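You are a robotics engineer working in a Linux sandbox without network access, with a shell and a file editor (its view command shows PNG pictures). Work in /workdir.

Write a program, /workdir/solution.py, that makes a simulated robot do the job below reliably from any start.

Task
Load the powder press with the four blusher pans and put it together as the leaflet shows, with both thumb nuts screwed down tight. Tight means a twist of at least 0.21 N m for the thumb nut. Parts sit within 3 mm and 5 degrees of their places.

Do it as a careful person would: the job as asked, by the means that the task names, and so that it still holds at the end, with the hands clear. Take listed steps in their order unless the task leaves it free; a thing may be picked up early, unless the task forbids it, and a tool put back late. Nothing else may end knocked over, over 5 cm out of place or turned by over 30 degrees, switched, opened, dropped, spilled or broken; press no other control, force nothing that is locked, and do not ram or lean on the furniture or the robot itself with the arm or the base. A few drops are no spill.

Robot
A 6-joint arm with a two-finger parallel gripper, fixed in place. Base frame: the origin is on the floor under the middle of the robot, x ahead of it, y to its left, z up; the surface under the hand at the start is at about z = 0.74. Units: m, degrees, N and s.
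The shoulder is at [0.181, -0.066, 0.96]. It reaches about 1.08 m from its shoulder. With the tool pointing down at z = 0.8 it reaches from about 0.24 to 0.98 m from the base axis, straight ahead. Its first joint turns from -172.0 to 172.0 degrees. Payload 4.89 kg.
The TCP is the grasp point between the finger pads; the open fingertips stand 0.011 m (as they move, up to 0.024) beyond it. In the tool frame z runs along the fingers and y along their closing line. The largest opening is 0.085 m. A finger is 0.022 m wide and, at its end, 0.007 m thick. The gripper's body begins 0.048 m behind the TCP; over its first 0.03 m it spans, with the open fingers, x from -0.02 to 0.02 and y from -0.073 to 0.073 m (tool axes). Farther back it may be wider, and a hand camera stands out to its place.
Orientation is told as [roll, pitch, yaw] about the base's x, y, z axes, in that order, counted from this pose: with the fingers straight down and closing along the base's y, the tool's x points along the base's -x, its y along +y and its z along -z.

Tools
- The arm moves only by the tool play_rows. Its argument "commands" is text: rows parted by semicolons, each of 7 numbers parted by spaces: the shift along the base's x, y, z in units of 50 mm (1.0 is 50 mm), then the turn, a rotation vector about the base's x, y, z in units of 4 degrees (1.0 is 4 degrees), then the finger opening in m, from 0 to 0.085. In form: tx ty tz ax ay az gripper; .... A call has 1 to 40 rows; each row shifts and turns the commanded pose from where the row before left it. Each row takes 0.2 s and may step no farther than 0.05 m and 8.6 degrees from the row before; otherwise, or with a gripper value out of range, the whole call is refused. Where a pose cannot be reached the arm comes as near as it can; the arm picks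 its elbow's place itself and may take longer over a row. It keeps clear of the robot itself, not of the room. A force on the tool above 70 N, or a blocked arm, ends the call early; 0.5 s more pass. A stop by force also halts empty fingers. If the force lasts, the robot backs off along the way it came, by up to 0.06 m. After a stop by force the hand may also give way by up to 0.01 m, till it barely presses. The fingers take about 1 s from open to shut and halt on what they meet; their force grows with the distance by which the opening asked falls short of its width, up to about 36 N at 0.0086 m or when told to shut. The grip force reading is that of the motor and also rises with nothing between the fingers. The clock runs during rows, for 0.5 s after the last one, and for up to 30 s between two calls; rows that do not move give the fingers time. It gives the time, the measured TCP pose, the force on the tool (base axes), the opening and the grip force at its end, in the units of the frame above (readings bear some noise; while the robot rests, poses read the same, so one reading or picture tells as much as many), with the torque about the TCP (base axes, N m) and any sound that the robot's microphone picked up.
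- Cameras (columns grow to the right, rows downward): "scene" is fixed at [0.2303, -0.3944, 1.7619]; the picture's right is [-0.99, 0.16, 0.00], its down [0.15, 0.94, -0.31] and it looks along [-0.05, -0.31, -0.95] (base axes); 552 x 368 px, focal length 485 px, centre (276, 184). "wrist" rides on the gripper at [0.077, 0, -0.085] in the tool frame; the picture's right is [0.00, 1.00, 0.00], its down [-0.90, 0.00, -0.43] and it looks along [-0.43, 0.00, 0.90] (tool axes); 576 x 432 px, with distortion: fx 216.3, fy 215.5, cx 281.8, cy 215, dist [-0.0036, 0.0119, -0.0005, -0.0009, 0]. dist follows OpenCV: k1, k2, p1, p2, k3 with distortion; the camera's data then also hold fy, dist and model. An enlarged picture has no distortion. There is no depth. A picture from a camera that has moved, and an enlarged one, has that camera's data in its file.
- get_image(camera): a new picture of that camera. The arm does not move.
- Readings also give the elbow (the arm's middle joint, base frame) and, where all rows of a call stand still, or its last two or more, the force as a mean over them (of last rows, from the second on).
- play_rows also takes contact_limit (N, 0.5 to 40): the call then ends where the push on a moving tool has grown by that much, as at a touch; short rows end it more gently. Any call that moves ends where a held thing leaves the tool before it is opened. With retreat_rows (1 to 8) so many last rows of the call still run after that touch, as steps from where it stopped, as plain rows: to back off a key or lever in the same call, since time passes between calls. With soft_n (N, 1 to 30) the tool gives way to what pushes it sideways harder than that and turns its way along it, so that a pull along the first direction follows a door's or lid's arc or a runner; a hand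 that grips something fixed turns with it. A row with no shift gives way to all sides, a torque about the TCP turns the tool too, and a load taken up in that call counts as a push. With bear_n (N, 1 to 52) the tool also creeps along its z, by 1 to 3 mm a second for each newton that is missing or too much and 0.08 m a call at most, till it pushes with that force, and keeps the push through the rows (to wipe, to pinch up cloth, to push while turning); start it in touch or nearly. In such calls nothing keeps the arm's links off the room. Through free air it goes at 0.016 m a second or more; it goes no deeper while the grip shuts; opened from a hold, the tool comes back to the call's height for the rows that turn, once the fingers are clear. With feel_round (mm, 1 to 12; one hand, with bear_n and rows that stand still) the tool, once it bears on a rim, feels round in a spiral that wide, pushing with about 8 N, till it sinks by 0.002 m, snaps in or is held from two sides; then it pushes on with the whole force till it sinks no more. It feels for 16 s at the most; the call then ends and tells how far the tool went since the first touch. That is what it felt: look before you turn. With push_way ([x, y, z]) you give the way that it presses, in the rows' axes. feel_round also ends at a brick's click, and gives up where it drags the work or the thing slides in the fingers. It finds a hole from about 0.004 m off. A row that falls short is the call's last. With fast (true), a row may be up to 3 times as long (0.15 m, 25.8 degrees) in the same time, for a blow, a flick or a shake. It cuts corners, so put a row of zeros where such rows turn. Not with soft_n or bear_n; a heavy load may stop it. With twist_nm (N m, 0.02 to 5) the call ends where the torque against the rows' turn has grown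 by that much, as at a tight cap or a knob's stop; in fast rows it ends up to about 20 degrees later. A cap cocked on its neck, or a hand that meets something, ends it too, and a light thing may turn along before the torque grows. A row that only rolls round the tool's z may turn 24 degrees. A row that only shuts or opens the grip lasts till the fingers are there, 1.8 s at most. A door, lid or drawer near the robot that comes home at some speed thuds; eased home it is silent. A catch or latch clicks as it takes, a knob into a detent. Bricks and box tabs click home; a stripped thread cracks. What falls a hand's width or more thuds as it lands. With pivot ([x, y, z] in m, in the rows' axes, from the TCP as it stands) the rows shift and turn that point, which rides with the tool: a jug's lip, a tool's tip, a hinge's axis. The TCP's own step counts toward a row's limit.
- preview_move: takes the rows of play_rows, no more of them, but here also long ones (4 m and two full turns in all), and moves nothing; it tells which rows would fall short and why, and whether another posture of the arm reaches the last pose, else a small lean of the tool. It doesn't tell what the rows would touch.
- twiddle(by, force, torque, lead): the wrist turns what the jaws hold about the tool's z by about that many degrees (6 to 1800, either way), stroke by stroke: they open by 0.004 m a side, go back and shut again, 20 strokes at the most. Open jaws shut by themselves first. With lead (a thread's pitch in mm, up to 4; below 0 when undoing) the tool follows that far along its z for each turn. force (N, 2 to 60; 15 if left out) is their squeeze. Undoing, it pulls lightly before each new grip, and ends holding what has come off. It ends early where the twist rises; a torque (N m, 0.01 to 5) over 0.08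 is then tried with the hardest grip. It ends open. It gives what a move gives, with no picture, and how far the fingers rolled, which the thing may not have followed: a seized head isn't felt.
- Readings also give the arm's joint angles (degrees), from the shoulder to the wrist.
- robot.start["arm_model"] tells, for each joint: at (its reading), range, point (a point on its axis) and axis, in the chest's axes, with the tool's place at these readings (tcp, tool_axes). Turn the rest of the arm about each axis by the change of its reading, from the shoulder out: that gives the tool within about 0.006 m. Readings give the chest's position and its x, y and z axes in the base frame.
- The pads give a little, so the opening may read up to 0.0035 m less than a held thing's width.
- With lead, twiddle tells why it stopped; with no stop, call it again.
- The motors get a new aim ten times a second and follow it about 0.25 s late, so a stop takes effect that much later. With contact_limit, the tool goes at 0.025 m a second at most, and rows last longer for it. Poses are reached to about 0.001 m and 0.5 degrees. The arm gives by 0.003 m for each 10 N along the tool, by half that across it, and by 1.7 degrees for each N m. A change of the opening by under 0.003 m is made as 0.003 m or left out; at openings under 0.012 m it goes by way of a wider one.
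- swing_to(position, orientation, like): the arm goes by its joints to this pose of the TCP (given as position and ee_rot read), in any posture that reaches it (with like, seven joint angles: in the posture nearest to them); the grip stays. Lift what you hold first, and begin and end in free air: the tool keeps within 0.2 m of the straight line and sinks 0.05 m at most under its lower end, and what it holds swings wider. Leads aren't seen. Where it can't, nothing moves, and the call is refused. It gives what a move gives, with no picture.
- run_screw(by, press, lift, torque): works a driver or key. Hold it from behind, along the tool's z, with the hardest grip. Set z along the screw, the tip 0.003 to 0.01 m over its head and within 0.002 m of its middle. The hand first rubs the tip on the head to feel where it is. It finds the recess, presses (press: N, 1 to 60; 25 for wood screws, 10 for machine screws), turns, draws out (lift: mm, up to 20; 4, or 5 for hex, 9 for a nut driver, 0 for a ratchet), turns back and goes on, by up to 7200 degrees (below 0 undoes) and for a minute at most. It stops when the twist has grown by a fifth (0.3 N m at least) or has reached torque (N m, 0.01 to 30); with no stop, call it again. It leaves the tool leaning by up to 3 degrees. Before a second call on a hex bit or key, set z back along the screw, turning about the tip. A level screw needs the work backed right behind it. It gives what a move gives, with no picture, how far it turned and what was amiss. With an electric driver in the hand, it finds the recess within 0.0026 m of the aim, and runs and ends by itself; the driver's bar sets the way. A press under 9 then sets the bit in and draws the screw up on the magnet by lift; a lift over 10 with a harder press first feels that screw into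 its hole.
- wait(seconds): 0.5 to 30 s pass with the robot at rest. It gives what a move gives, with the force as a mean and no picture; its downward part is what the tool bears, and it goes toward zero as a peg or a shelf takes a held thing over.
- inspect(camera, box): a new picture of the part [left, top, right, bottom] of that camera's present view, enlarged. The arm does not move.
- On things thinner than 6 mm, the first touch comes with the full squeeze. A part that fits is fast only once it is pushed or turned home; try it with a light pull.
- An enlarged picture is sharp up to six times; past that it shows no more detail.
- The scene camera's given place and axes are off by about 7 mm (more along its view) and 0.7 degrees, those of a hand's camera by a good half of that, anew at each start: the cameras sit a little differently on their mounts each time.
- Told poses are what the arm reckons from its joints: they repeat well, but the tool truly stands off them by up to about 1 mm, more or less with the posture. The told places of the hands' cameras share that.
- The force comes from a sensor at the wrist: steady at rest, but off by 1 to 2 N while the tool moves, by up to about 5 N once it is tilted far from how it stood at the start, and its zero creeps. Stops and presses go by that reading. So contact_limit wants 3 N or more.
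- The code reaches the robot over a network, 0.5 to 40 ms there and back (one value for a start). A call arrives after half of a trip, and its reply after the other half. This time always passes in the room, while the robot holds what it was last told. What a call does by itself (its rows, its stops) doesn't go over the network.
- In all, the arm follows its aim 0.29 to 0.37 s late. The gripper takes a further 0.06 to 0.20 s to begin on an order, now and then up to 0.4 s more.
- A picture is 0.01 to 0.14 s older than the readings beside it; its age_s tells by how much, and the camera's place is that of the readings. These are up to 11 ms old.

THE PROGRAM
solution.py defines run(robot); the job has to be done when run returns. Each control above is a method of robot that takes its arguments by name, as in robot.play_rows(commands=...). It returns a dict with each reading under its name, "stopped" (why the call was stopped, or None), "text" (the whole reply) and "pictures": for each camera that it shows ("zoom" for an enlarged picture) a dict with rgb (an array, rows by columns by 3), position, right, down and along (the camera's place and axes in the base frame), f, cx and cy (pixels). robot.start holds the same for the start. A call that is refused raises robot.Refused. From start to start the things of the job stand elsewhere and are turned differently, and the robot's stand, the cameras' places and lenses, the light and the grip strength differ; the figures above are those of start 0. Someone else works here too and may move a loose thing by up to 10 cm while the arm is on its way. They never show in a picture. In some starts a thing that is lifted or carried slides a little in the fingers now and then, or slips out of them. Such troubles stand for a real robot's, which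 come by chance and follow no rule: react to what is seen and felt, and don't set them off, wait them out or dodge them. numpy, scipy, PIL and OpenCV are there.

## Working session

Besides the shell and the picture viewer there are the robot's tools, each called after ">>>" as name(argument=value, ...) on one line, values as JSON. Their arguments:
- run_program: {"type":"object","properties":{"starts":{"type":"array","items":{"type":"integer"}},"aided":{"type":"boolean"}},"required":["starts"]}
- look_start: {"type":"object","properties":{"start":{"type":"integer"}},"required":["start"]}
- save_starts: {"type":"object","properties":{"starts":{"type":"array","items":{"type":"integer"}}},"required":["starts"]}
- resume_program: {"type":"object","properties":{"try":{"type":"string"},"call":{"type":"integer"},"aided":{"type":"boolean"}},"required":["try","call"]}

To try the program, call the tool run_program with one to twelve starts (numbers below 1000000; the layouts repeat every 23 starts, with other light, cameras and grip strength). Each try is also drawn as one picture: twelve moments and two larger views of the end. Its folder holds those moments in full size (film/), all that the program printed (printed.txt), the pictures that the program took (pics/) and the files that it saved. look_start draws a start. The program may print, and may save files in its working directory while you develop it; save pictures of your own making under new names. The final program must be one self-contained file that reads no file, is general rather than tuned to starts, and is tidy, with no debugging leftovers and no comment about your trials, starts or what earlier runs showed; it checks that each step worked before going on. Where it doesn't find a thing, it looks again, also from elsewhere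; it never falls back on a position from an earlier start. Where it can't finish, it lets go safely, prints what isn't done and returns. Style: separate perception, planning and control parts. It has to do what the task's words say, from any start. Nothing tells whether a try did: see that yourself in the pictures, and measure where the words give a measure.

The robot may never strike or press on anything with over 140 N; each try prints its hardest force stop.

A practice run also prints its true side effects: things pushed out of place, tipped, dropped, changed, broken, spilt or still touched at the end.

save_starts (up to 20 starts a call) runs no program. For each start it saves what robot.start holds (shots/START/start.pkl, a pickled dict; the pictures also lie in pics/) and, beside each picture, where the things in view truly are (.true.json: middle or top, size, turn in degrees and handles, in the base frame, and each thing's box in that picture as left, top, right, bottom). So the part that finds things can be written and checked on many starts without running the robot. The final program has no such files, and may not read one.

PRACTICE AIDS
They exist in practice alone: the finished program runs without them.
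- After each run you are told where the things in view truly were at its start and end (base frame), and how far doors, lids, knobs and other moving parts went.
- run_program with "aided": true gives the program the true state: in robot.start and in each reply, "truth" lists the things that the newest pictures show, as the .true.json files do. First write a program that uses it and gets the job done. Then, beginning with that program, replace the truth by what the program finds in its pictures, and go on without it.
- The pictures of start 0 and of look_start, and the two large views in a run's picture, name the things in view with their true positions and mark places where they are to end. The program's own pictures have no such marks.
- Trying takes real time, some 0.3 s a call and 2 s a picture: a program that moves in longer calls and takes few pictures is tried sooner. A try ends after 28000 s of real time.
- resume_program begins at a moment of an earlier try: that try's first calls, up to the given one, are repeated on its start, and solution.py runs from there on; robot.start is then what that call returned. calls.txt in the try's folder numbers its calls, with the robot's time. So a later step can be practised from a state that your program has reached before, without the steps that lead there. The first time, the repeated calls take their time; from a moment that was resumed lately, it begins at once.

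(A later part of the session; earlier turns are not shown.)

```bash
cd /workdir; cat src/b_vision.py
```

```text
# ======================================================================== perception

WRIST_SIZE, WRIST_CENTRE, WRIST_FOCAL = np.array([576, 432]), np.array([282, 215]), 216.0
FAINT_EDGE = 0.035      # step in log brightness at which an edge counts half
SURE = 0.33             # score from which a fit is believed


def camera_axes(picture):
    return Rotation.from_matrix(np.array([picture[axis] for axis in ('right', 'down', 'along')]).T).as_matrix()


def edge_field(tone):
    """For each pixel the edge's direction, as a doubled angle, times its strength from 0 to 1."""
    gx, gy = (cv2.Sobel(tone, cv2.CV_32F, *d) / 4 for d in ((1, 0), (0, 1)))
    xx, yy, xy = (gx * gx).mean(2), (gy * gy).mean(2), (gx * gy).mean(2)
    return np.dstack([xx - yy, 2 * xy]) / (xx + yy + (2 * FAINT_EDGE) ** 2)[..., None]


class View:
    """A picture with the pose of its camera and the solids that stand in its way."""

    def __init__(self, picture, camera, screens=()):
        self.rgb = picture['rgb'].astype(np.float32)
        self.camera, self.screens = camera, list(screens)
        self.f = picture['f']
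        self.centre = np.array([picture['cx'], picture['cy']]) - 0.5
        self.size = np.array(self.rgb.shape[1::-1])
        self.tone = np.log(cv2.GaussianBlur(self.rgb, (0, 0), 0.8) + 25)
        self._grain = {}

    def project(self, points):
        q = self.camera.local(points)
        return self.centre + self.f * q[..., :2] / np.maximum(q[..., 2:], 1.0)

    def pixel(self, point):
        """The length that one pixel covers at a point."""
        return max(self.camera.local(point)[2], 30.0) / self.f

    def sample(self, image, points, border=cv2.BORDER_REPLICATE):
        """Values of an image at a two-dimensional array of points."""
        return cv2.remap(image, self.project(points).astype(np.float32), None, cv2.INTER_LINEAR,
                         borderMode=border)

    def shows(self, point, margin):
        """Whether anything within the margin of a point lies in the picture."""
        return (abs(self.project(point) - self.size / 2) < self.size / 2 + margin / self.pixel(point)).all()

    def sees(self, points, solids=()):
        uv = self.project(points)
        seen = ((uv > 3) & (uv < self.size - 4)).all(1)
        solids, middle = [*self.screens, *solids], points.mean(0)
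        if solids:
            ray, offsets = self.camera.p - middle, np.array([solid.pose.p for solid in solids]) - middle
            off_ray = offsets - np.outer(np.clip(offsets @ ray / (ray @ ray), 0, 1), ray)
            sizes = np.linalg.norm([solid.half for solid in solids], axis=1)
            near = np.linalg.norm(off_ray, axis=1) < sizes + np.linalg.norm(points - middle, axis=1).max()
            for solid in itertools.compress(solids, near):
                seen[seen] = ~solid.hides(points[seen], self.camera.p)
        return seen

    def grain(self, blur):
        """The picture's edge field, spread over `blur` pixels."""
        blur = max(round(2 * blur) / 2, 0.5)
        if blur not in self._grain:
            self._grain[blur] = cv2.GaussianBlur(edge_field(self.tone), (0, 0), blur)
        return self._grain[blur]


def visible_edges(part, view, screens=()):
    """Points and tangents, in the base frame, of the part's edges that the view shows."""
    edges = part.kind.edges(part.pose.local(view.camera.p))
    points, tangents = part.pose.apply(edges[:, :3]), edges[:, 3:] @ part.pose.R.T
    seen = view.sees(points, [*part.solids(), *screens])
    return points[seen], tangents[seen]


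def edge_offsets(view, points, tangents, spread):
    """Search across each model edge: the search directions, the offsets found and their weights."""
    normals = unit(np.cross(tangents, points - view.camera.p))
    pixel = view.pixel(points.mean(0))
    spread = max(spread, 0.9 * pixel)
    steps = np.arange(-int(3 * spread / pixel) - 2, int(3 * spread / pixel) + 3) * pixel
    across = points[:, None] + steps[:, None] * normals[:, None]
    strips = [view.sample(view.tone, across + k * pixel * tangents[:, None]) for k in (-1.5, 0, 1.5)]
    tones = sum(strips) / 3
    slope = np.sqrt(((tones[:, 2:] - tones[:, :-2]) ** 2).mean(2))
    askew = ((strips[2] - strips[0]) ** 2).mean(2)[:, 2:-2]
    before, here, after = slope[:, :-2], slope[:, 1:-1], slope[:, 2:]
    peaks = (here > before) & (here >= after)
    places = steps[2:-2] + pixel * np.clip((after - before) / (2 * (2 * here - before - after) + 1e-6), -1, 1)
    strengths = np.maximum(here ** 2 - askew, 0) / (here ** 2 + askew + FAINT_EDGE ** 2)
    weights = peaks * strengths * np.exp(-0.5 * (places / spread) ** 2)
    offsets = (weights ** 2 * places).sum(1) / ((weights ** 2).sum(1) + 1e-9)
    return normals, offsets, weights.max(1), spread


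def freedom(shift, rise, tilt, yaw):
    """The motions that a fit may make, as columns scaled by how far each is expected to go."""
    return np.diag([shift, shift, rise, tilt, tilt, yaw]).astype(float)


RESTING = freedom(3, 1.5, 2, 6)


def refine(part, views, motions, screens=(), spreads=(1.2, 0.8, 0.5, 0.35, 0.25, 0.25)):
    """Move the part until its edges lie on those in the pictures; returns it with its score."""
    part, gone = Part(part.kind, part.pose), np.zeros(motions.shape[1])
    for spread in spreads:
        normal, right, matches = np.eye(len(gone)), -gone, []
        for view in views:
            points, tangents = visible_edges(part, view, screens)
            if len(points) < 6:
                continue
            normals, offsets, weights, used = edge_offsets(view, points, tangents, spread)
            slopes = np.hstack([normals, np.radians(np.cross(points - part.pose.p, normals))]) @ motions
            weighted = slopes.T * weights / (2 * used) ** 2
            normal, right = normal + weighted @ slopes, right + weighted @ offsets
            matches.append(weights)
        if not matches:
            return Part(part.kind, part.pose)
        step = np.linalg.solve(normal, right)
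        gone, move = gone + step, motions @ step
        part.pose = part.pose.shifted(move[:3]).turned(move[3:])
        matches = np.concatenate(matches)
        part.score = matches.sum() / (len(matches) + 5) - min(0.004 * gone @ gone, 0.15)
    return part


def sweep(part, views, shifts, blur, screens=()):
    """How well the part's edges agree with the pictures at each of many shifts."""
    total, count = np.zeros(len(shifts)), 5
    for view in views:
        points, tangents = visible_edges(part, view, screens)
        if len(points) < 6:
            continue
        keep = slice(None, None, 1 + len(points) // 150)
        points, tangents = points[keep], tangents[keep]
        dx, dy = unit(view.project(points + 0.1 * tangents) - view.project(points)).T
        field = view.sample(view.grain(blur / view.pixel(part.pose.p)), points + shifts[:, None],
                            cv2.BORDER_CONSTANT)
        total += field[..., 0] @ (dy * dy - dx * dx) - field[..., 1] @ (2 * dx * dy)
        count += len(points)
    return total / count


def locate(guesses, views, reach, motions, screens=(), tries=2):
    """The best fit near any of the guessed parts, each searched up to `reach` sideways."""
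    step = max(reach / 14, 0.7)
    span = np.arange(-int(reach / step), int(reach / step) + 1) * step
    shifts = grid(span, span, [0.0])
    found = []
    for guess in guesses:
        agreement = sweep(guess, views, shifts, 0.6 * step, screens)
        best = agreement.argmax()
        found.append((agreement[best], Part(guess.kind, guess.pose.shifted(shifts[best]))))
    found.sort(key=lambda pair: -pair[0])
    spreads = (max(step, 1.0), 0.8, 0.5, 0.35, 0.25, 0.25)
    return max((refine(part, views, motions, screens, spreads) for _, part in found[:tries]),
               key=lambda part: part.score)


class Chart:
    """The edges that a view shows, laid onto a level square round a point."""

    def __init__(self, view, centre, reach, step, screens=()):
        span = np.arange(-reach, reach, step)
        self.step = step
        self.points = centre + np.dstack([*np.meshgrid(span, span), np.zeros((len(span),) * 2)])
        clear = np.ones(view.rgb.shape[:2], np.float32)
        for solid in (*view.screens, *screens):
            shadow = np.clip(view.project(solid.surface(solid.half.max() / 4)), -1e4, 1e4)
            cv2.fillConvexPoly(clear, cv2.convexHull(shadow.astype(np.int32)), 0)
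        clear = cv2.erode(view.sample(clear, self.points, cv2.BORDER_CONSTANT), np.ones((5, 5)))
        self.field = edge_field(view.sample(view.tone, self.points)) * clear[..., None]

    def rectangles(self, kind, count):
        """The places where the four sides of a box-shaped part show best."""
        field = cv2.GaussianBlur(self.field, (0, 0), 1.2)
        pad = int(kind.length / self.step)
        size, found = len(field), []
        for yaw in np.arange(0, 180, np.degrees(3 * self.step / kind.length) * 1.5):
            turned = np.radians(2 * yaw)
            across = np.pad(field @ np.float32([np.cos(turned), np.sin(turned)]), pad)
            edges = outline(kind.length, kind.width, 0, kind.length / 20)
            cells = np.rint(flat((0, 0, 0), yaw).apply(edges[:, :3]) / self.step).astype(int) + pad
            score = 1.0
            for way in ((1, 0), (-1, 0), (0, 1), (0, -1)):
                side = cells[edges[:, 3:5] @ way > 0.5]
                total = sum(across[y:y + size, x:x + size] for x, y, _ in side) / len(side)
                score = score * (np.maximum(total if way[1] else -total, 0) + 0.05)
            best = np.unravel_index(score.argmax(), score.shape)
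            found.append((score[best], Part(kind, flat(self.points[best] - UP * kind.height / 2, yaw))))
        return [part for _, part in sorted(found, key=lambda pair: -pair[0])[:count]]

    def spots(self):
        """Places with edges in all directions, as round any small part."""
        blur = 8 / self.step
        roundness = (cv2.GaussianBlur(np.linalg.norm(self.field, axis=2), (0, 0), blur)
                     - np.linalg.norm(cv2.GaussianBlur(self.field, (0, 0), blur), axis=2))
        peaks = (roundness == cv2.dilate(roundness, np.ones((11, 11)))) & (roundness > 0.05)
        return list(self.points[peaks][np.argsort(-roundness[peaks])])


def colour_of(part, views, screens=()):
    """The part's redness, its yellowness and its brightness against its surroundings, as log ratios."""
    body = part.kind.solids[0]
    face = Solid(body.pose, body.half * (0.85, 0.85, 1), body.round).placed(part.pose).surface(3)
    face = face[face[:, 2] > part.pose.p[2]]
    around = part.pose.p + ring(part.kind.width + 30, 0)[:, :3]
    found = []
    for view in views:
        seen = face[view.sees(face, screens)]
        if len(seen) > len(face) / 3:
            red, green, blue = np.median(view.sample(view.tone, seen[None])[0], axis=0)
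            backdrop = np.median(view.sample(view.tone, around[None])[0, :, 1])
            found.append((red - green, green - blue, green - backdrop))
    return np.mean(found, axis=0) if found else np.full(3, np.nan)


def looks_right(part, views, screens=()):
    """Whether edges and colour bear out that the part is there."""
    if part.score < SURE:
        return False
    if len(part.kind.solids) > len(BASE.solids):
        return True
    red, yellow, bright = colour_of(part, views, screens)
    grey = abs(red) < 0.14 and yellow < 0.14
    return {'red': red > 0.25 and yellow < 0.35, 'teal': red < -0.22, 'brass': yellow > 0.3,
            'black': grey and bright < -0.2, 'white': grey and bright > 0.03, 'steel': grey}[part.kind.colour]


def attitudes(kind, point, levels):
    """Guesses at how a small part may rest at a point, in groups: standing, upside down, lying."""
    groups = [[Pose((*point[:2], level + kind.height / 2)) for level in levels]]
    if kind is NUT:
        groups.append([pose @ FLIP for pose in groups[0]])
    if kind.height > 10:
        groups.append([flat((*point[:2], level + kind.width / 2), yaw) @ ON_ITS_SIDE
                       for level in levels for yaw in range(0, 360 if kind is NUT else 180, 20)])
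    return [[Part(kind, pose) for pose in group] for group in groups]


def identify(scene, kinds, point, views, reach, screens=()):
    """The small part that best explains what the views show near a point, or None."""
    views = [view for view in views if view.shows(point, reach + 15)]
    groups = [group for kind in kinds for group in attitudes(kind, point, scene.levels(kind, point))]
    best = None
    for group in sorted(groups, key=lambda group: group[0].lying):
        if best and best.score > 0.62 and group[0].lying:
            break
        part = locate(group, views, reach, RESTING, screens)
        if part.lying and part.score > SURE / 2:
            turns = [Part(part.kind, part.pose.turned(UP * yaw)) for yaw in range(-12, 13, 4)]
            part = locate(turns, views, 4, RESTING, screens)
        if (not best or part.score > best.score) and looks_right(part, views, screens):
            best = part
    return best


def find_board(view, height):
    """The board in a picture of the whole bench, turned so that its y points to the robot's side."""
    middle = view.camera.p + view.camera.z * (height - view.camera.p[2]) / view.camera.z[2]
    board = locate(Chart(view, middle, 700, 5).rectangles(BOARD, 3), [view], 15, freedom(5, 10, 0, 1))
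    if board.pose.y @ board.pose.p > 0:
        board.pose = board.pose.turned(UP * 180)
    return board


def find_leaflet(scene, views):
    """Where along the back of the board the leaflet stands."""
    slide = np.zeros((6, 1))
    slide[:3, 0] = 10 * scene.board.x
    guesses = [Part(LEAFLET, (scene.board @ LEAFLET_PLACE).shifted(scene.board.x * x)) for x in range(-90, 91, 6)]
    return max((refine(guess, views, slide, spreads=(4, 2)) for guess in guesses), key=lambda part: part.score)


def find_long_part(scene, kind, wide, close):
    """The base or a plate, wherever it lies on the bench, or None."""
    screens = [scene.leaflet]
    level = scene.spot(0, 0, kind.stand + kind.height)
    guesses = [guess for view in wide for guess in Chart(view, level, 520, 2.5, screens).rectangles(kind, 2)]
    if kind in RACKS:
        guesses.append(Part(kind, Pose(scene.spot(*RACKS[kind], kind.stand + kind.height / 2), scene.board.R)))
    guesses += [Part(kind, guess.pose.shifted(-UP * kind.stand)) for guess in guesses if kind.stand]
    found = [locate([guess], close, 14, freedom(4, 5, 1.5, 2)) for guess in guesses]
    return max((part for part in found if looks_right(part, close)), key=lambda part: part.score, default=None)


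def find_small_parts(scene, kinds, wide, close):
    """All parts of these kinds that the views show outside the things that the scene holds."""
    known = scene.solids()
    screens = [scene.leaflet, *known]
    spots = [scene.spot(x, y) for x, y in PAN_STANDS + WASHER_STANDS]
    spots += [spot for view in wide for spot in Chart(view, scene.spot(0, 0, 10), 620, 2, screens).spots()]
    found, tried = [], []
    for spot in spots:
        if all(apart(spot, other) > 9 for other in tried) and all(apart(spot, part.pose.p) > 17 for part in found):
            tried.append(spot)
            part = identify(scene, kinds, spot, close, 18, known)
            found += [part] * (part is not None)
    distinct = []
    for part in sorted(found, key=lambda part: -part.score):
        if all(apart(part.pose.p, other.pose.p) > 17 for other in distinct):
            distinct.append(part)
    return distinct


def find_in_hand(held, view):
    """How the held part sits in the fingers, which let it slide along their faces; None if it is gone."""
    tool = view.tool
    motions = np.kron(np.eye(2), tool.R) @ np.diag([3, 0.3, 3, 0.5, 5, 0.5])
    expected = tool @ held.pose
    best = locate([Part(held.kind, expected)], [view], 3, motions)
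    slid = locate([Part(held.kind, expected.shifted(tool.z * slide).turned(tool.y * swing))
                   for slide in (-3, 0, 3, 6, 9) for swing in (-16, -8, 0, 8, 16)], [view], 9, motions, tries=4)
    if slid.score > best.score + 0.04:
        best = slid
    return Part(held.kind, tool.inverse() @ best.pose, best.score) if best.score > SURE else None


def solve_mount(sightings):
    """The camera mount and plate pose that best explain the plate's fit in each view, and the mean miss."""
    first = sightings[0][1]
    corners = grid((-90, 0, 90), (-20, 20), [first.kind.height / 2])
    rays = [unit(view.camera.local(part.pose.apply(corners))) for view, part in sightings]

    def unpack(x):
        return CAMERA_MOUNT.shifted(x[:3]).turned(x[3:6]), first.pose.shifted(x[6:9]).turned(x[9:])

    def misses(x):
        mount, target = unpack(x)
        return np.concatenate([180 * (unit((view.tool @ mount).local(target.apply(corners))) - seen)
                               for (view, _), seen in zip(sightings, rays)], axis=None)

    best = least_squares(lambda x: np.r_[misses(x), x[:3] / 30, x[3:6] / 3], np.zeros(12),
                         loss='soft_l1', f_scale=0.3).x
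    return (*unpack(best), abs(misses(best)).mean())


def calibrate(views, plate):
    """The hand camera's true mount and the plate's pose from views all round it, or None."""
    for reach, rises in ((16, (-8, -4, 0, 4, 8)), (3, (0,))):
        guesses = [Part(plate.kind, plate.pose.shifted(UP * dz)) for dz in rises]
        sightings = [(view, locate(guesses, [view], reach, freedom(3, 4, 1, 1))) for view in views]
        sightings = [(view, part) for view, part in sightings if part.score > 0.45]
        if len(sightings) < 6:
            return None
        mount, pose, miss = solve_mount(sightings)
        plate = Part(plate.kind, pose)
        for view in views:
            view.camera = view.tool @ mount
    return (mount, pose) if miss < 0.3 else None
```

```bash
cd /workdir; cat src/c_plan.py; nproc; free -g; df -h . | tail -1
```

```text
# ======================================================================== planning

def clearance(points, solids, enough=25.0):
    """The least distance between points and solids, counted up to `enough`."""
    least = enough
    for solid in solids:
        near = points[points[:, 2] < solid.pose.p[2] + abs(solid.pose.R[2]) @ solid.half + least]
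        near = near[(abs(near - solid.pose.p) < abs(solid.pose.R) @ solid.half + least).all(1)]
        if len(near):
            least = min(least, solid.distance(near).min())
    return least


def hand_points(opening, load=()):
    """Points on the hand and on what it holds, in the tool frame."""
    return np.vstack([solid.surface(np.clip(solid.half.min() * 0.6, 4, 25)) for solid in hand_solids(opening)]
                     + [solid.surface(7) for solid in load])


def stance(p, yaw, tilt=0.0, roll=0.0):
    """A tool pose; a tilt above zero leans the tool about its closing line so that the camera rises."""
    return Pose(p, Rotation.from_euler('ZYX', (yaw, tilt, roll), degrees=True).as_matrix() @ TOOL_DOWN)


def stance_angles(tool):
    return Rotation.from_matrix(tool.R @ TOOL_DOWN).as_euler('ZYX', degrees=True)


class Posture:
    """How the arm stands for a tool pose, from the arm's link lengths."""
    SHOULDER = np.array([60.0, 0.0, 960.0])
    SIDE_STEP, WRIST_LINK, TOOL_LENGTH, FULL_STRETCH = 133.3, 99.7, 242.0, 817.0

    def __init__(self, tool):
        wrist = tool.p - self.TOOL_LENGTH * tool.z - self.SHOULDER
        self.swing = heading(wrist) - np.degrees(np.arcsin(min(self.SIDE_STEP / np.hypot(*wrist[:2]), 1)))
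        side = rotation(UP * self.swing)[:, 1]
        link = unit(np.cross(tool.z, side))
        self.twist = np.degrees(np.arctan2(link @ tool.y, -link @ tool.x))
        self.slack = self.FULL_STRETCH - np.linalg.norm(wrist - self.SIDE_STEP * side - self.WRIST_LINK * link)
        self.easy = self.slack > 6 and abs(self.twist) < 162 and link[2] < 0.62

    def like(self, other):
        return abs(self.swing - other.swing) < 1.2 and abs(self.slack - other.slack) < 20 and self.slack > 40


def between(start, goal, step, turn):
    """Poses from start (left out) to goal, turning the way that the last joint's range allows."""
    first, last = Posture(start), Posture(goal)
    angles = stance_angles(start)
    change = stance_angles(goal) - angles
    allowed = wrap(last.swing - first.swing) - (last.twist - first.twist)
    change[0] = allowed + wrap(change[0] - allowed)
    count = int(max(np.linalg.norm(goal.p - start.p) / step, np.linalg.norm(change) / turn)) + 1
    return [stance(start.p + (goal.p - start.p) * k / count, *(angles + change * k / count))
            for k in range(1, count + 1)]


def along(path, step, turn):
    return [pose for start, goal in zip(path, path[1:]) for pose in between(start, goal, step, turn)]


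def routes(scene, start, goal, body, without=()):
    """Clear ways from start to goal as lists of stops: low and straight ones first, then detours."""
    obstacles = scene.obstacles(without)

    def room(poses):
        return clearance(np.vstack([pose.apply(body) for pose in poses]), obstacles, 12.0)

    def over(stops):
        for rise in (0, 40, 80, 120, 160, 200):
            z = scene.table + 50 + rise
            path = [start, *(stop.at_height(max(stop.p[2], z)) for stop in (start, *stops, goal)), goal]
            path = [b for a, b in zip(path, path[1:]) if not np.allclose(a.p, b.p) or not np.allclose(a.R, b.R)]
            if not path or room(along([start, *path], 14, 7)) > wanted:
                return [path or [goal]]
        return []

    wanted = min(room([start]), room([goal])) - 1.5
    if room(along([start, goal], 14, 7)) > wanted:
        yield [goal]
    else:
        yield from over([])
    for x, y in ((0, 30), (100, -20), (-100, -20)):
        hub = scene.spot(x, y, min(start.p[2], goal.p[2]) - scene.table)
        yield from over([Pose(hub, start.R), Pose(hub, goal.R)])


def viewpoints(target, R, distance):
    """Tool poses with the axes R from which the hand camera sees the target, the most square first."""
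    for ahead, aside in ((0, 0), (13, 0), (25, 0), (-10, 0), (10, 25), (10, -25), (22, 35), (22, -35)):
        ray = R @ unit(np.array([-np.tan(np.radians(ahead)), np.tan(np.radians(aside)), 1.0]))
        yield Pose(target - distance * ray - R @ CAMERA_MOUNT.p, R)


@dataclass
class Grip:
    """A way to take a part; `rest` is how it is to be set down first, if it can't go straight in."""
    tool: Pose
    width: float
    cost: float
    rest: np.ndarray = None
    opening: float = 0.0

    @property
    def hover(self):
        return self.tool.shifted(-50 * self.tool.z)


TILTS = (0, 4, 8, 12, 18, 24, 30, 40, 50, 60, -4, -8, -12, -18, -24, -30)
TIP_GAP = 1.8


def grip_options(part, floor):
    """Every way to take a part that rests over a floor of the given height."""
    kind, pose = part.kind, part.pose
    if part.lying:
        across = unit(np.cross(UP, pose.z))
        frame, half = Pose(pose.p, np.array([pose.z, across, np.cross(pose.z, across)]).T), kind.width / 2
        depth, yaws = half + 5, range(0, 360, 90)
    else:
        frame, half = pose if pose.z[2] > 0 else pose @ FLIP, kind.height / 2
        depth, yaws = kind.depth if part.upright else half + 5, range(0, 360, 15 if kind.round else 180)
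    gap = TIP_GAP if kind.height > 6 else 0.2

    def take(yaw, tilt, forward, cost, rest=None, width=kind.width):
        corner = FINGER_HALF * abs(np.sin(np.radians(tilt)))
        tip = stance((forward, 0, max(half - depth, floor - pose.p[2] + gap + corner)), 0, tilt)
        tool = frame @ flat((0, 0, 0), yaw) @ tip.shifted(-tip.z * finger_reach(width))
        return Grip(tool, width, cost, rest)

    for yaw, tilt in itertools.product(yaws, TILTS):
        lean, side = abs(tilt), np.sign(tilt)
        forward = -4 * np.sin(np.radians(tilt))
        as_it_is = rotation(UP * -yaw) @ frame.R.T @ pose.R
        if not kind.round:
            if lean <= 30:
                yield from (take(yaw, tilt, shift, lean / 4 + abs(shift) / 15) for shift in (0, -20, 20, -40, 40))
        elif part.upright:
            if lean <= (0 if kind is NUT else 12):
                yield take(yaw, tilt, 0, lean / 4)
            yield take(yaw, tilt, forward, 8 + lean / 4, as_it_is)
        else:
            lengthwise = part.lying and yaw % 180 != 0
            ends_up = side * np.cos(np.radians(yaw)) > 0 or kind.either_way or not part.lying
            if (tilt < -20 or tilt > 45) and ends_up and not lengthwise:
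                length = (kind.height if part.lying else kind.width) / 2
                inset = max(TIP_GAP + FINGER_HALF * np.cos(np.radians(tilt)) - length, -1.0)
                yield take(yaw, tilt, side * inset, abs(tilt - (64 if tilt > 0 else -30)) / 4,
                           rotation((0, -90 * side, 0)) @ as_it_is)
            if part.lying:
                yield take(yaw, tilt, forward, 20 + lean / 4, as_it_is, kind.height if lengthwise else kind.width)


def grips(scene, part, handy):
    """The ways to take a part that leave the hand room, best first; `handy` is the yaw preferred."""
    obstacles = scene.obstacles(without=[part])
    options = []
    for grip in grip_options(part, scene.ground(part.pose.p)):
        posture = Posture(grip.tool)
        if posture.easy and Posture(grip.hover).easy and Posture(grip.tool.shifted(UP * 25)).easy:
            grip.cost += abs(wrap(stance_angles(grip.tool)[0] - handy)) / 120 + max(0, 20 - posture.slack) / 10
            options.append(grip)
    options.sort(key=lambda grip: grip.cost)
    for play, wanted in ((14, 4.0), (8, 1.5)):
        for grip in options:
            opening = min(grip.width + play, 85)
            body = grip.tool.apply(hand_points(opening))
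            if clearance(body + UP * wanted, obstacles) > wanted:
                yield replace(grip, opening=opening)


def levelled(part):
    """The part's pose without the small tilt that a fit leaves on something that stands flat."""
    axis = part.pose.z
    level = unit(axis * (1, 1, 0)) if part.lying else UP * np.sign(axis[2])
    tilt = angle_between(axis, level)
    return part.pose.turned(unit(np.cross(axis, level)) * tilt) if tilt < 4 else part.pose


def axis_change(a, b):
    """The angle between two parts' axes, whichever way these point."""
    return min(angle_between(a.z, b.z), angle_between(a.z, -b.z))


def follow_part(tool, before, part):
    """A tool pose planned for a part at `before`, carried along to where the part is now."""
    old, new = (before.z, part.pose.z) if part.kind.round else (before.x, part.pose.x)
    turn = wrap(2 * (heading(new) - heading(old))) / 2 if part.lying or not part.kind.round else 0.0
    return flat(part.pose.p, turn) @ tool.shifted(-before.p)


def releases(scene, held, places, opening):
    """Tool poses that put the held part at one of the places and leave the hand room there."""
    body, obstacles = hand_points(opening), scene.obstacles()
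    for place in places:
        tool = place @ held.pose.inverse()
        points = tool.apply(body)
        low = points[:, 2] < points[:, 2].min() + 10
        if (Posture(tool).easy and Posture(tool.shifted(UP * 40)).easy
                and clearance(points[~low], obstacles) > 3 and clearance(points[low] + UP * 9, obstacles) > 1):
            yield tool


def seatings(press, held, centre):
    """The poses in which the held part may go to its seat, those with the camera over the press first."""
    seat = press.pose @ Pose(centre)
    flip = FLIP if held.pose.z[2] > 0 else Pose()
    askew = heading(flip.R @ held.pose.R[1]) - 90
    askew = askew if held.kind.round else 180 * round(askew / 180)
    inward = 0 if centre[0] >= 0 else 180
    turns = (0, 180, 30, -30, 150, -150) if held.kind.round else (0, 180)
    return [seat @ flat((0, 0, 0), inward + turn - askew) @ flip for turn in turns]


def free_places(scene, kind, rest, near, yaws):
    """Level places with room for a part that is turned as `rest` says, the nearest first."""
    shape = np.vstack([solid.surface(6) for solid in kind.solids]) @ rest.T
    things = scene.holders() + scene.solids()
    spots = grid(np.arange(-150, 251, 20), np.arange(-30, 241, 15))
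    for x, y in spots[np.argsort(np.linalg.norm(spots - near, axis=1))]:
        spot = scene.spot(x, y)
        centre = (*spot[:2], scene.ground(spot) - shape[:, 2].min())
        for yaw in yaws:
            place = flat(centre, heading(scene.board.x) + yaw)
            points = place.apply(shape)
            margins = scene.margin(points)
            if (margins.min() > 4 or margins.max() < -14) and clearance(points, things) > 18:
                yield place @ Pose(R=rest)
2
               total        used        free      shared  buff/cache   available
Mem:               3           0           3           0           0           3
Swap:              0           0           0
/dev/vda        252G  2.7G   79G   4% /
```

View /workdir/start0/pics/000_scene.png

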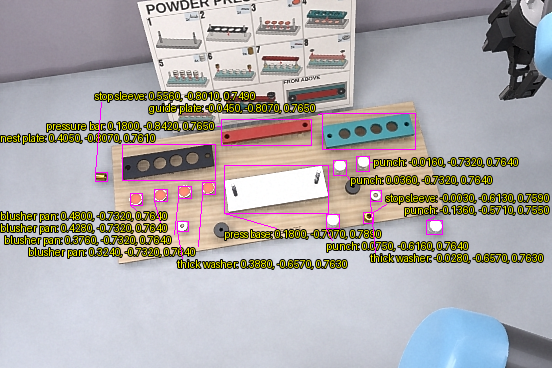

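>>> run_program(starts=[47,48,49,50,51,52,54,55,56,57], aided=true)

```text
start 47: the program ran to its end; ended at 712 s after 605 calls; force stops 0; side effects: none; picture: runs/013_start47/film.png
truly, at the start (base frame, m): press base middle [0.33, -0.707, 0.789], turned -180.0 degrees; nest plate middle [0.555, -0.807, 0.761], turned -180.0 degrees; guide plate middle [0.105, -0.807, 0.765], turned -180.0 degrees; pressure bar middle [0.33, -0.842, 0.765], turned -180.0 degrees; blusher pan middle [0.63, -0.732, 0.764], turned -180.0 degrees; punch middle [0.213, -0.577, 0.752], turned -1.0 degrees; blusher pan middle [0.578, -0.732, 0.764], turned 180.0 degrees; punch middle [0.027, -0.616, 0.764], turned 57.0 degrees; blusher pan middle [0.526, -0.732, 0.764], turned -180.0 degrees; punch middle [0.269, -0.637, 0.764], turned -2.0 degrees; blusher pan middle [0.474, -0.732, 0.764], turned -180.0 degrees; punch middle [0.137, -0.721, 0.764], turned 163.0 degrees; stop sleeve middle [0.625, -0.615, 0.759], turned -103.0 degrees; thick washer middle [0.538, -0.657, 0.763], turned -180.0 degrees; stop sleeve middle [0.092, -0.621, 0.759], turned 5.0 degrees; thick washer middle [0.122, -0.657, 0.763], turned -180.0 degrees
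truly, at the end (base frame, m): press base middle [0.331, -0.707, 0.789], turned 180.0 degrees; nest plate middle [0.33, -0.707, 0.767], turned 180.0 degrees; guide plate middle [0.331, -0.707, 0.775], turned 180.0 degrees; pressure bar middle [0.331, -0.707, 0.807], turned 180.0 degrees; punch middle [0.386, -0.707, 0.785], turned 58.0 degrees; punch middle [0.277, -0.707, 0.785], turned -2.0 degrees; stop sleeve middle [0.418, -0.707, 0.791], turned -103.0 degrees; thick washer middle [0.244, -0.706, 0.815], turned 180.0 degrees; stop sleeve middle [0.243, -0.707, 0.791], turned 7.0 degrees; thumb nut middle [0.486, -0.652, 0.758], turned 180.0 degrees; thumb nut middle [0.243, -0.707, 0.829], turned -133.0 degrees; press kit board middle [0.331, -0.737, 0.752], turned 180.0 degrees; press leaflet middle [0.333, -0.984, 0.873], turned 180.0 degrees
FAILED Dropped('the thumb nut slipped out') 2 left

start 48: the program ran to its end; ended at 955 s after 681 calls; force stops 0; side effects: none; picture: runs/013_start48/film.png
truly, at the start (base frame, m): press base middle [0.23, -0.757, 0.789], turned 180.0 degrees; nest plate middle [0.455, -0.857, 0.761], turned 180.0 degrees; guide plate middle [0.005, -0.857, 0.765], turned 180.0 degrees; pressure bar middle [0.23, -0.892, 0.765], turned 180.0 degrees; blusher pan middle [0.53, -0.782, 0.764], turned 180.0 degrees; punch middle [-0.119, -0.664, 0.764], turned 100.0 degrees; blusher pan middle [0.478, -0.782, 0.764], turned 180.0 degrees; punch middle [-0.026, -0.656, 0.764], turned 65.0 degrees; blusher pan middle [0.426, -0.782, 0.764], turned 180.0 degrees; punch middle [0.034, -0.782, 0.764], turned 180.0 degrees; blusher pan middle [0.374, -0.782, 0.764], turned 180.0 degrees; punch middle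 [0.242, -0.68, 0.764], turned -116.0 degrees; stop sleeve middle [0.564, -0.687, 0.759], turned 7.0 degrees; thick washer middle [0.438, -0.707, 0.763], turned 180.0 degrees; stop sleeve middle [0.292, -0.658, 0.759], turned -177.0 degrees; thick washer middle [0.022, -0.707, 0.763], turned 180.0 degrees
truly, at the end (base frame, m): press base middle [0.23, -0.757, 0.789], turned -180.0 degrees; nest plate middle [0.23, -0.757, 0.767], turned -180.0 degrees; guide plate middle [0.23, -0.757, 0.775], turned 180.0 degrees; pressure bar middle [0.23, -0.757, 0.807], turned 180.0 degrees; punch middle [0.284, -0.757, 0.785], turned 100.0 degrees; punch middle [0.248, -0.757, 0.785], turned 64.0 degrees; punch middle [0.212, -0.757, 0.785], turned -180.0 degrees; punch middle [0.176, -0.757, 0.785], turned -116.0 degrees; thick washer middle [0.143, -0.757, 0.815], turned 180.0 degrees; thumb nut middle [0.142, -0.757, 0.826], turned 49.0 degrees; thumb nut middle [0.318, -0.757, 0.826], turned 80.0 degrees; press kit board middle [0.23, -0.787, 0.752], turned 180.0 degrees; press leaflet middle [0.23, -1.029, 0.873], turned -180.0 degrees
done

start 49: the program ran to its end; ended at 449 s after 373 calls; force stops 0; side effects: none; picture: runs/013_start49/film.png
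truly, at the start (base frame, m): press base middle [0.408, 0.592, 0.789], turned -45.0 degrees; nest plate middle [0.32, 0.822, 0.761], turned -45.0 degrees; guide plate middle [0.638, 0.503, 0.765], turned -45.0 degrees; pressure bar middle [0.503, 0.687, 0.765], turned -45.0 degrees; blusher pan middle [0.214, 0.822, 0.764], turned -45.0 degrees; punch middle [0.566, 0.329, 0.764], turned -173.0 degrees; blusher pan middle [0.25, 0.785, 0.764], turned -45.0 degrees; punch middle [0.696, 0.288, 0.755], turned -123.0 degrees; blusher pan middle [0.287, 0.748, 0.764], turned -45.0 degrees; punch middle [0.476, 0.459, 0.764], turned -2.0 degrees; blusher pan middle [0.324, 0.711, 0.764], turned -45.0 degrees; punch middle [0.528, 0.508, 0.764], turned -45.0 degrees; stop sleeve middle [0.144, 0.887, 0.75], turned -15.0 degrees; thick washer middle [0.226, 0.704, 0.763], turned -45.0 degrees; stop sleeve middle [0.458, 0.306, 0.75], turned 133.0 degrees; thick washer middle [0.52, 0.409, 0.763], turned -45.0 degrees
truly, at the end (base frame, m): press base middle [0.267, 0.523, 0.78], turned -45.0 degrees; nest plate middle [0.266, 0.523, 0.758], turned -45.0 degrees; guide plate middle [0.267, 0.523, 0.766], turned -45.0 degrees; pressure bar middle [0.504, 0.687, 0.765], turned -45.0 degrees; blusher pan middle [0.229, 0.561, 0.759], turned -45.0 degrees; punch middle [0.566, 0.329, 0.764], turned -173.0 degrees; blusher pan middle [0.253, 0.535, 0.759], turned -45.0 degrees; punch middle [0.696, 0.288, 0.755], turned -123.0 degrees; blusher pan middle [0.279, 0.51, 0.759], turned -45.0 degrees; punch middle [0.476, 0.459, 0.764], turned -2.0 degrees; blusher pan middle [0.305, 0.485, 0.759], turned -45.0 degrees; punch middle [0.528, 0.508, 0.764], turned -45.0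 degrees; stop sleeve middle [0.144, 0.887, 0.75], turned -15.0 degrees; thick washer middle [0.226, 0.704, 0.763], turned -45.0 degrees; stop sleeve middle [0.458, 0.306, 0.75], turned 133.0 degrees; thick washer middle [0.52, 0.409, 0.763], turned -45.0 degrees
FAILED Trouble('the guide plate could not be fitted') 12 left

start 50: the program ran to its end; ended at 1031 s after 912 calls; force stops 0; side effects: none; picture: runs/013_start50/film.png
truly, at the start (base frame, m): press base middle [0.19, -0.646, 0.788], turned -101.0 degrees; nest plate middle [0.405, -0.807, 0.761], turned 180.0 degrees; guide plate middle [-0.045, -0.807, 0.765], turned 180.0 degrees; pressure bar middle [0.18, -0.842, 0.765], turned 180.0 degrees; blusher pan middle [0.48, -0.732, 0.764], turned -180.0 degrees; punch middle [-0.067, -0.54, 0.755], turned -81.0 degrees; blusher pan middle [0.428, -0.732, 0.764], turned 180.0 degrees; punch middle [-0.135, -0.569, 0.752], turned -179.0 degrees; blusher pan middle [0.376, -0.732, 0.764], turned 180.0 degrees; punch middle [0.087, -0.731, 0.764], turned 20.0 degrees; blusher pan middle [0.324, -0.732, 0.764], turned 180.0 degrees; punch middle [0.085, -0.679, 0.764], turned -36.0 degrees; stop sleeve middle [0.409, -0.541, 0.75], turned 114.0 degrees; thick washer middle [0.388, -0.657, 0.763], turned 180.0 degrees; stop sleeve middle [-0.139, -0.717, 0.759], turned -46.0 degrees; thick washer middle [-0.028, -0.657, 0.763], turned 180.0 degrees
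truly, at the end (base frame, m): press base middle [0.17, -0.542, 0.78], turned 180.0 degrees; guide plate middle [0.17, -0.542, 0.766], turned 180.0 degrees; pressure bar middle [0.169, -0.542, 0.798], turned 180.0 degrees; thumb nut middle [0.082, -0.541, 0.817], turned 48.0 degrees; thumb nut middle [0.258, -0.542, 0.817], turned -50.0 degrees; press kit board middle [0.18, -0.737, 0.752], turned -180.0 degrees; press leaflet middle [0.18, -0.979, 0.873], turned -180.0 degrees
done

start 51: the program ran to its end; ended at 2187 s after 11755 calls; force stops 0; side effects: none; picture: runs/013_start51/film.png
truly, at the start (base frame, m): press base middle [0.112, -0.63, 0.788], turned -106.0 degrees; nest plate middle [0.355, -0.807, 0.761], turned 180.0 degrees; guide plate middle [-0.095, -0.807, 0.765], turned 180.0 degrees; pressure bar middle [0.13, -0.842, 0.765], turned 180.0 degrees; blusher pan middle [0.43, -0.732, 0.764], turned 180.0 degrees; punch middle [-0.205, -0.634, 0.764], turned -9.0 degrees; blusher pan middle [0.378, -0.732, 0.764], turned 180.0 degrees; punch middle [-0.282, -0.667, 0.755], turned -89.0 degrees; blusher pan middle [0.326, -0.732, 0.764], turned 180.0 degrees; punch middle [-0.067, -0.698, 0.764], turned -83.0 degrees; blusher pan middle [0.274, -0.732, 0.764], turned 180.0 degrees; punch middle [-0.074, -0.748, 0.764], turned -10.0 degrees; stop sleeve middle [0.238, -0.619, 0.759], turned 114.0 degrees; thick washer middle [0.338, -0.657, 0.763], turned 180.0 degrees; stop sleeve middle [-0.103, -0.611, 0.759], turned 180.0 degrees; thick washer middle [-0.078, -0.657, 0.763], turned 180.0 degrees
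truly, at the end (base frame, m): press base middle [0.12, -0.707, 0.789], turned -165.0 degrees; nest plate middle [0.12, -0.708, 0.767], turned -165.0 degrees; guide plate middle [0.12, -0.708, 0.775], turned -165.0 degrees; pressure bar middle [0.12, -0.708, 0.807], turned -165.0 degrees; thumb nut middle [0.205, -0.685, 0.826], turned 149.0 degrees; thumb nut middle [0.035, -0.729, 0.826], turned 153.0 degrees; press kit board middle [0.13, -0.737, 0.752], turned 180.0 degrees; press leaflet middle [0.13, -0.979, 0.873], turned -180.0 degrees
done

start 52: the program ran to its end; ended at 635 s after 568 calls; force stops 0; side effects: none; picture: runs/013_start52/film.png
truly, at the start (base frame, m): press base middle [0.18, -0.707, 0.789], turned 180.0 degrees; nest plate middle [0.405, -0.807, 0.761], turned 180.0 degrees; guide plate middle [-0.045, -0.807, 0.765], turned 180.0 degrees; pressure bar middle [0.18, -0.842, 0.765], turned 180.0 degrees; blusher pan middle [0.48, -0.732, 0.764], turned 180.0 degrees; punch middle [-0.058, -0.709, 0.764], turned 162.0 degrees; blusher pan middle [0.428, -0.732, 0.764], turned 180.0 degrees; punch middle [-0.09, -0.869, 0.764], turned 39.0 degrees; blusher pan middle [0.376, -0.732, 0.764], turned 180.0 degrees; punch middle [0.09, -0.629, 0.764], turned 38.0 degrees; blusher pan middle [0.324, -0.732, 0.764], turned 180.0 degrees; punch middle [0.036, -0.732, 0.764], turned 180.0 degrees; stop sleeve middle [0.442, -0.913, 0.75], turned 145.0 degrees; thick washer middle [0.388, -0.657, 0.763], turned -180.0 degrees; stop sleeve middle [-0.182, -0.77, 0.749], turned 92.0 degrees; thick washer middle [-0.028, -0.657, 0.763], turned -180.0 degrees
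truly, at the end (base frame, m): press base middle [0.18, -0.707, 0.789], turned -180.0 degrees; nest plate middle [0.18, -0.707, 0.767], turned 180.0 degrees; guide plate middle [0.18, -0.707, 0.775], turned -180.0 degrees; pressure bar middle [0.18, -0.842, 0.765], turned 180.0 degrees; punch middle [0.198, -0.707, 0.785], turned 162.0 degrees; punch middle [0.234, -0.707, 0.785], turned 40.0 degrees; punch middle [0.125, -0.708, 0.785], turned 38.0 degrees; punch middle [0.162, -0.708, 0.785], turned -180.0 degrees; stop sleeve middle [0.092, -0.707, 0.791], turned 131.0 degrees; thick washer middle [0.388, -0.657, 0.763], turned 180.0 degrees; stop sleeve middle [-0.182, -0.77, 0.749], turned 92.0 degrees; thick washer middle [-0.028, -0.657, 0.763], turned 180.0 degrees; thumb nut middle [0.298, -0.641, 0.758], turned -9.0 degrees; thumb nut middle [0.025, -0.652, 0.758], turned 180.0 degrees; press kit board middle [0.18, -0.737, 0.752], turned 180.0 degrees; press leaflet middle [0.18, -0.979, 0.873], turned -180.0 degrees
FAILED Trouble('the stop sleeve could not be fitted') 6 left

start 54: the program ran to its end; ended at 402 s after 385 calls; force stops 0; side effects: none; picture: runs/013_start54/film.png
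truly, at the start (base frame, m): press base middle [0.247, -0.682, 0.789], turned 10.0 degrees; nest plate middle [0.458, -0.854, 0.761], turned 180.0 degrees; guide plate middle [0.008, -0.852, 0.765], turned 180.0 degrees; pressure bar middle [0.233, -0.888, 0.765], turned 180.0 degrees; blusher pan middle [0.533, -0.78, 0.764], turned 180.0 degrees; punch middle [-0.151, -0.826, 0.752], turned -94.0 degrees; blusher pan middle [0.481, -0.78, 0.764], turned 180.0 degrees; punch middle [-0.074, -0.796, 0.764], turned 69.0 degrees; blusher pan middle [0.429, -0.779, 0.764], turned 180.0 degrees; punch middle [0.037, -0.777, 0.764], turned 180.0 degrees; blusher pan middle [0.377, -0.779, 0.764], turned 180.0 degrees; punch middle [0.13, -0.774, 0.764], turned 80.0 degrees; stop sleeve middle [0.459, -0.668, 0.759], turned 147.0 degrees; thick washer middle [0.442, -0.704, 0.763], turned 180.0 degrees; stop sleeve middle [0.019, -0.543, 0.75], turned 89.0 degrees; thick washer middle [0.026, -0.702, 0.763], turned 180.0 degrees
truly, at the end (base frame, m): press base middle [0.247, -0.682, 0.789], turned 10.0 degrees; nest plate middle [0.247, -0.683, 0.767], turned -170.0 degrees; guide plate middle [0.247, -0.683, 0.775], turned -170.0 degrees; pressure bar middle [0.233, -0.888, 0.765], turned 180.0 degrees; blusher pan middle [0.3, -0.674, 0.768], turned -170.0 degrees; punch middle [0.242, -0.768, 0.764], turned 75.0 degrees; punch middle [0.264, -0.68, 0.785], turned 64.0 degrees; punch middle [0.229, -0.686, 0.785], turned 175.0 degrees; punch middle [0.193, -0.692, 0.785], turned 74.0 degrees; stop sleeve middle [0.459, -0.668, 0.759], turned 147.0 degrees; thick washer middle [0.442, -0.704, 0.763], turned 180.0 degrees; thick washer middle [0.026, -0.702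, 0.763], turned 180.0 degrees; thumb nut middle [0.297, -0.779, 0.758], turned 166.0 degrees; thumb nut middle [0.079, -0.697, 0.758], turned 180.0 degrees; press kit board middle [0.233, -0.783, 0.752], turned 180.0 degrees; press leaflet middle [0.267, -1.03, 0.873], turned -180.0 degrees
FAILED Trouble('the arm was stopped: out of reach') 8 left

start 55: the program ran to its end; ended at 998 s after 766 calls; force stops 0; side effects: none; picture: runs/013_start55/film.png
truly, at the start (base frame, m): press base middle [0.346, -0.635, 0.788], turned -47.0 degrees; nest plate middle [0.555, -0.807, 0.761], turned 180.0 degrees; guide plate middle [0.105, -0.807, 0.765], turned 180.0 degrees; pressure bar middle [0.33, -0.842, 0.765], turned 180.0 degrees; blusher pan middle [0.63, -0.732, 0.764], turned 180.0 degrees; punch middle [0.186, -0.61, 0.764], turned -168.0 degrees; blusher pan middle [0.578, -0.732, 0.764], turned 180.0 degrees; punch middle [-0.096, -0.611, 0.755], turned -25.0 degrees; blusher pan middle [0.526, -0.732, 0.764], turned 180.0 degrees; punch middle [0.134, -0.732, 0.764], turned -180.0 degrees; blusher pan middle [0.474, -0.732, 0.764], turned 180.0 degrees; punch middle [0.186, -0.732, 0.764], turned -180.0 degrees; stop sleeve middle [0.569, -0.572, 0.75], turned -53.0 degrees; thick washer middle [0.538, -0.657, 0.763], turned 180.0 degrees; stop sleeve middle [-0.014, -0.699, 0.759], turned 101.0 degrees; thick washer middle [0.122, -0.657, 0.763], turned 180.0 degrees
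truly, at the end (base frame, m): press base middle [0.32, -0.692, 0.789], turned -15.0 degrees; nest plate middle [0.32, -0.692, 0.767], turned 165.0 degrees; guide plate middle [0.32, -0.693, 0.775], turned 165.0 degrees; pressure bar middle [0.32, -0.693, 0.807], turned 165.0 degrees; thick washer middle [0.235, -0.67, 0.815], turned 180.0 degrees; thumb nut middle [0.234, -0.67, 0.826], turned 68.0 degrees; thumb nut middle [0.405, -0.715, 0.826], turned 122.0 degrees; press kit board middle [0.33, -0.737, 0.752], turned 180.0 degrees; press leaflet middle [0.279, -0.984, 0.873], turned -180.0 degrees
done

start 56: the program ran to its end; ended at 1443 s after 6651 calls; force stops 1, the hardest at 70 N; side effects: none; picture: runs/013_start56/film.png
truly, at the start (base frame, m): press base middle [0.225, -0.665, 0.788], turned 88.0 degrees; nest plate middle [0.455, -0.807, 0.761], turned 180.0 degrees; guide plate middle [0.005, -0.807, 0.765], turned 180.0 degrees; pressure bar middle [0.23, -0.842, 0.765], turned 180.0 degrees; blusher pan middle [0.53, -0.732, 0.764], turned 180.0 degrees; punch middle [-0.106, -0.713, 0.764], turned -170.0 degrees; blusher pan middle [0.478, -0.732, 0.764], turned 180.0 degrees; punch middle [-0.016, -0.527, 0.755], turned 112.0 degrees; blusher pan middle [0.426, -0.732, 0.764], turned 180.0 degrees; punch middle [0.034, -0.732, 0.764], turned -180.0 degrees; blusher pan middle [0.374, -0.732, 0.764], turned 180.0 degrees; punch middle [0.086, -0.732, 0.764], turned -180.0 degrees; stop sleeve middle [0.532, -0.663, 0.759], turned -7.0 degrees; thick washer middle [0.438, -0.657, 0.763], turned 180.0 degrees; stop sleeve middle [-0.009, -0.58, 0.749], turned 177.0 degrees; thick washer middle [0.022, -0.657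, 0.763], turned 180.0 degrees
truly, at the end (base frame, m): press base middle [0.218, -0.542, 0.78], turned 0.0 degrees; guide plate middle [0.218, -0.542, 0.766], turned -180.0 degrees; pressure bar middle [0.218, -0.542, 0.798], turned -180.0 degrees; thick washer middle [0.305, -0.542, 0.806], turned -180.0 degrees; thick washer middle [0.131, -0.542, 0.806], turned -180.0 degrees; thumb nut middle [0.306, -0.541, 0.817], turned -44.0 degrees; thumb nut middle [0.13, -0.542, 0.817], turned -98.0 degrees; press kit board middle [0.23, -0.737, 0.752], turned -180.0 degrees; press leaflet middle [0.23, -0.979, 0.873], turned -180.0 degrees
done

start 57: the program ran to its end; ended at 559 s after 549 calls; force stops 0; side effects: none; picture: runs/013_start57/film.png
truly, at the start (base frame, m): press base middle [0.204, -0.628, 0.788], turned 60.0 degrees; nest plate middle [0.455, -0.807, 0.761], turned 180.0 degrees; guide plate middle [0.005, -0.807, 0.765], turned 180.0 degrees; pressure bar middle [0.23, -0.842, 0.765], turned 180.0 degrees; blusher pan middle [0.53, -0.732, 0.764], turned 180.0 degrees; punch middle [-0.031, -0.655, 0.764], turned -123.0 degrees; blusher pan middle [0.478, -0.732, 0.764], turned -180.0 degrees; punch middle [0.01, -0.55, 0.755], turned -27.0 degrees; blusher pan middle [0.426, -0.732, 0.764], turned 180.0 degrees; punch middle [0.043, -0.698, 0.764], turned -78.0 degrees; blusher pan middle [0.374, -0.732, 0.764], turned 180.0 degrees; punch middle [0.086, -0.732, 0.764], turned -180.0 degrees; stop sleeve middle [0.365, -0.584, 0.749], turned 3.0 degrees; thick washer middle [0.438, -0.657, 0.763], turned 180.0 degrees; stop sleeve middle [0.09, -0.581, 0.749], turned -180.0 degrees; thick washer middle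 [0.022, -0.657, 0.763], turned -180.0 degrees
truly, at the end (base frame, m): press base middle [0.221, -0.512, 0.78], turned 15.0 degrees; nest plate middle [0.222, -0.512, 0.758], turned -165.0 degrees; guide plate middle [0.221, -0.512, 0.766], turned -165.0 degrees; pressure bar middle [0.23, -0.842, 0.765], turned -180.0 degrees; punch middle [0.274, -0.499, 0.776], turned -123.0 degrees; punch middle [0.169, -0.527, 0.776], turned -28.0 degrees; punch middle [0.204, -0.518, 0.776], turned -78.0 degrees; punch middle [0.239, -0.508, 0.776], turned -179.0 degrees; stop sleeve middle [0.365, -0.584, 0.749], turned 3.0 degrees; thick washer middle [0.438, -0.657, 0.763], turned -180.0 degrees; stop sleeve middle [0.09, -0.581, 0.749], turned -180.0 degrees; thick washer middle [0.022, -0.657, 0.763], turned -180.0 degrees; thumb nut middle [0.35, -0.672, 0.758], turned -27.0 degrees; thumb nut middle [0.043, -0.744, 0.758], turned -180.0 degrees; press kit board middle [0.23, -0.737, 0.752], turned -180.0 degrees; press leaflet middle [0.23, -0.979, 0.873], turned -180.0 degrees
FAILED Trouble('the stop sleeve could not be fitted') 7 left
```

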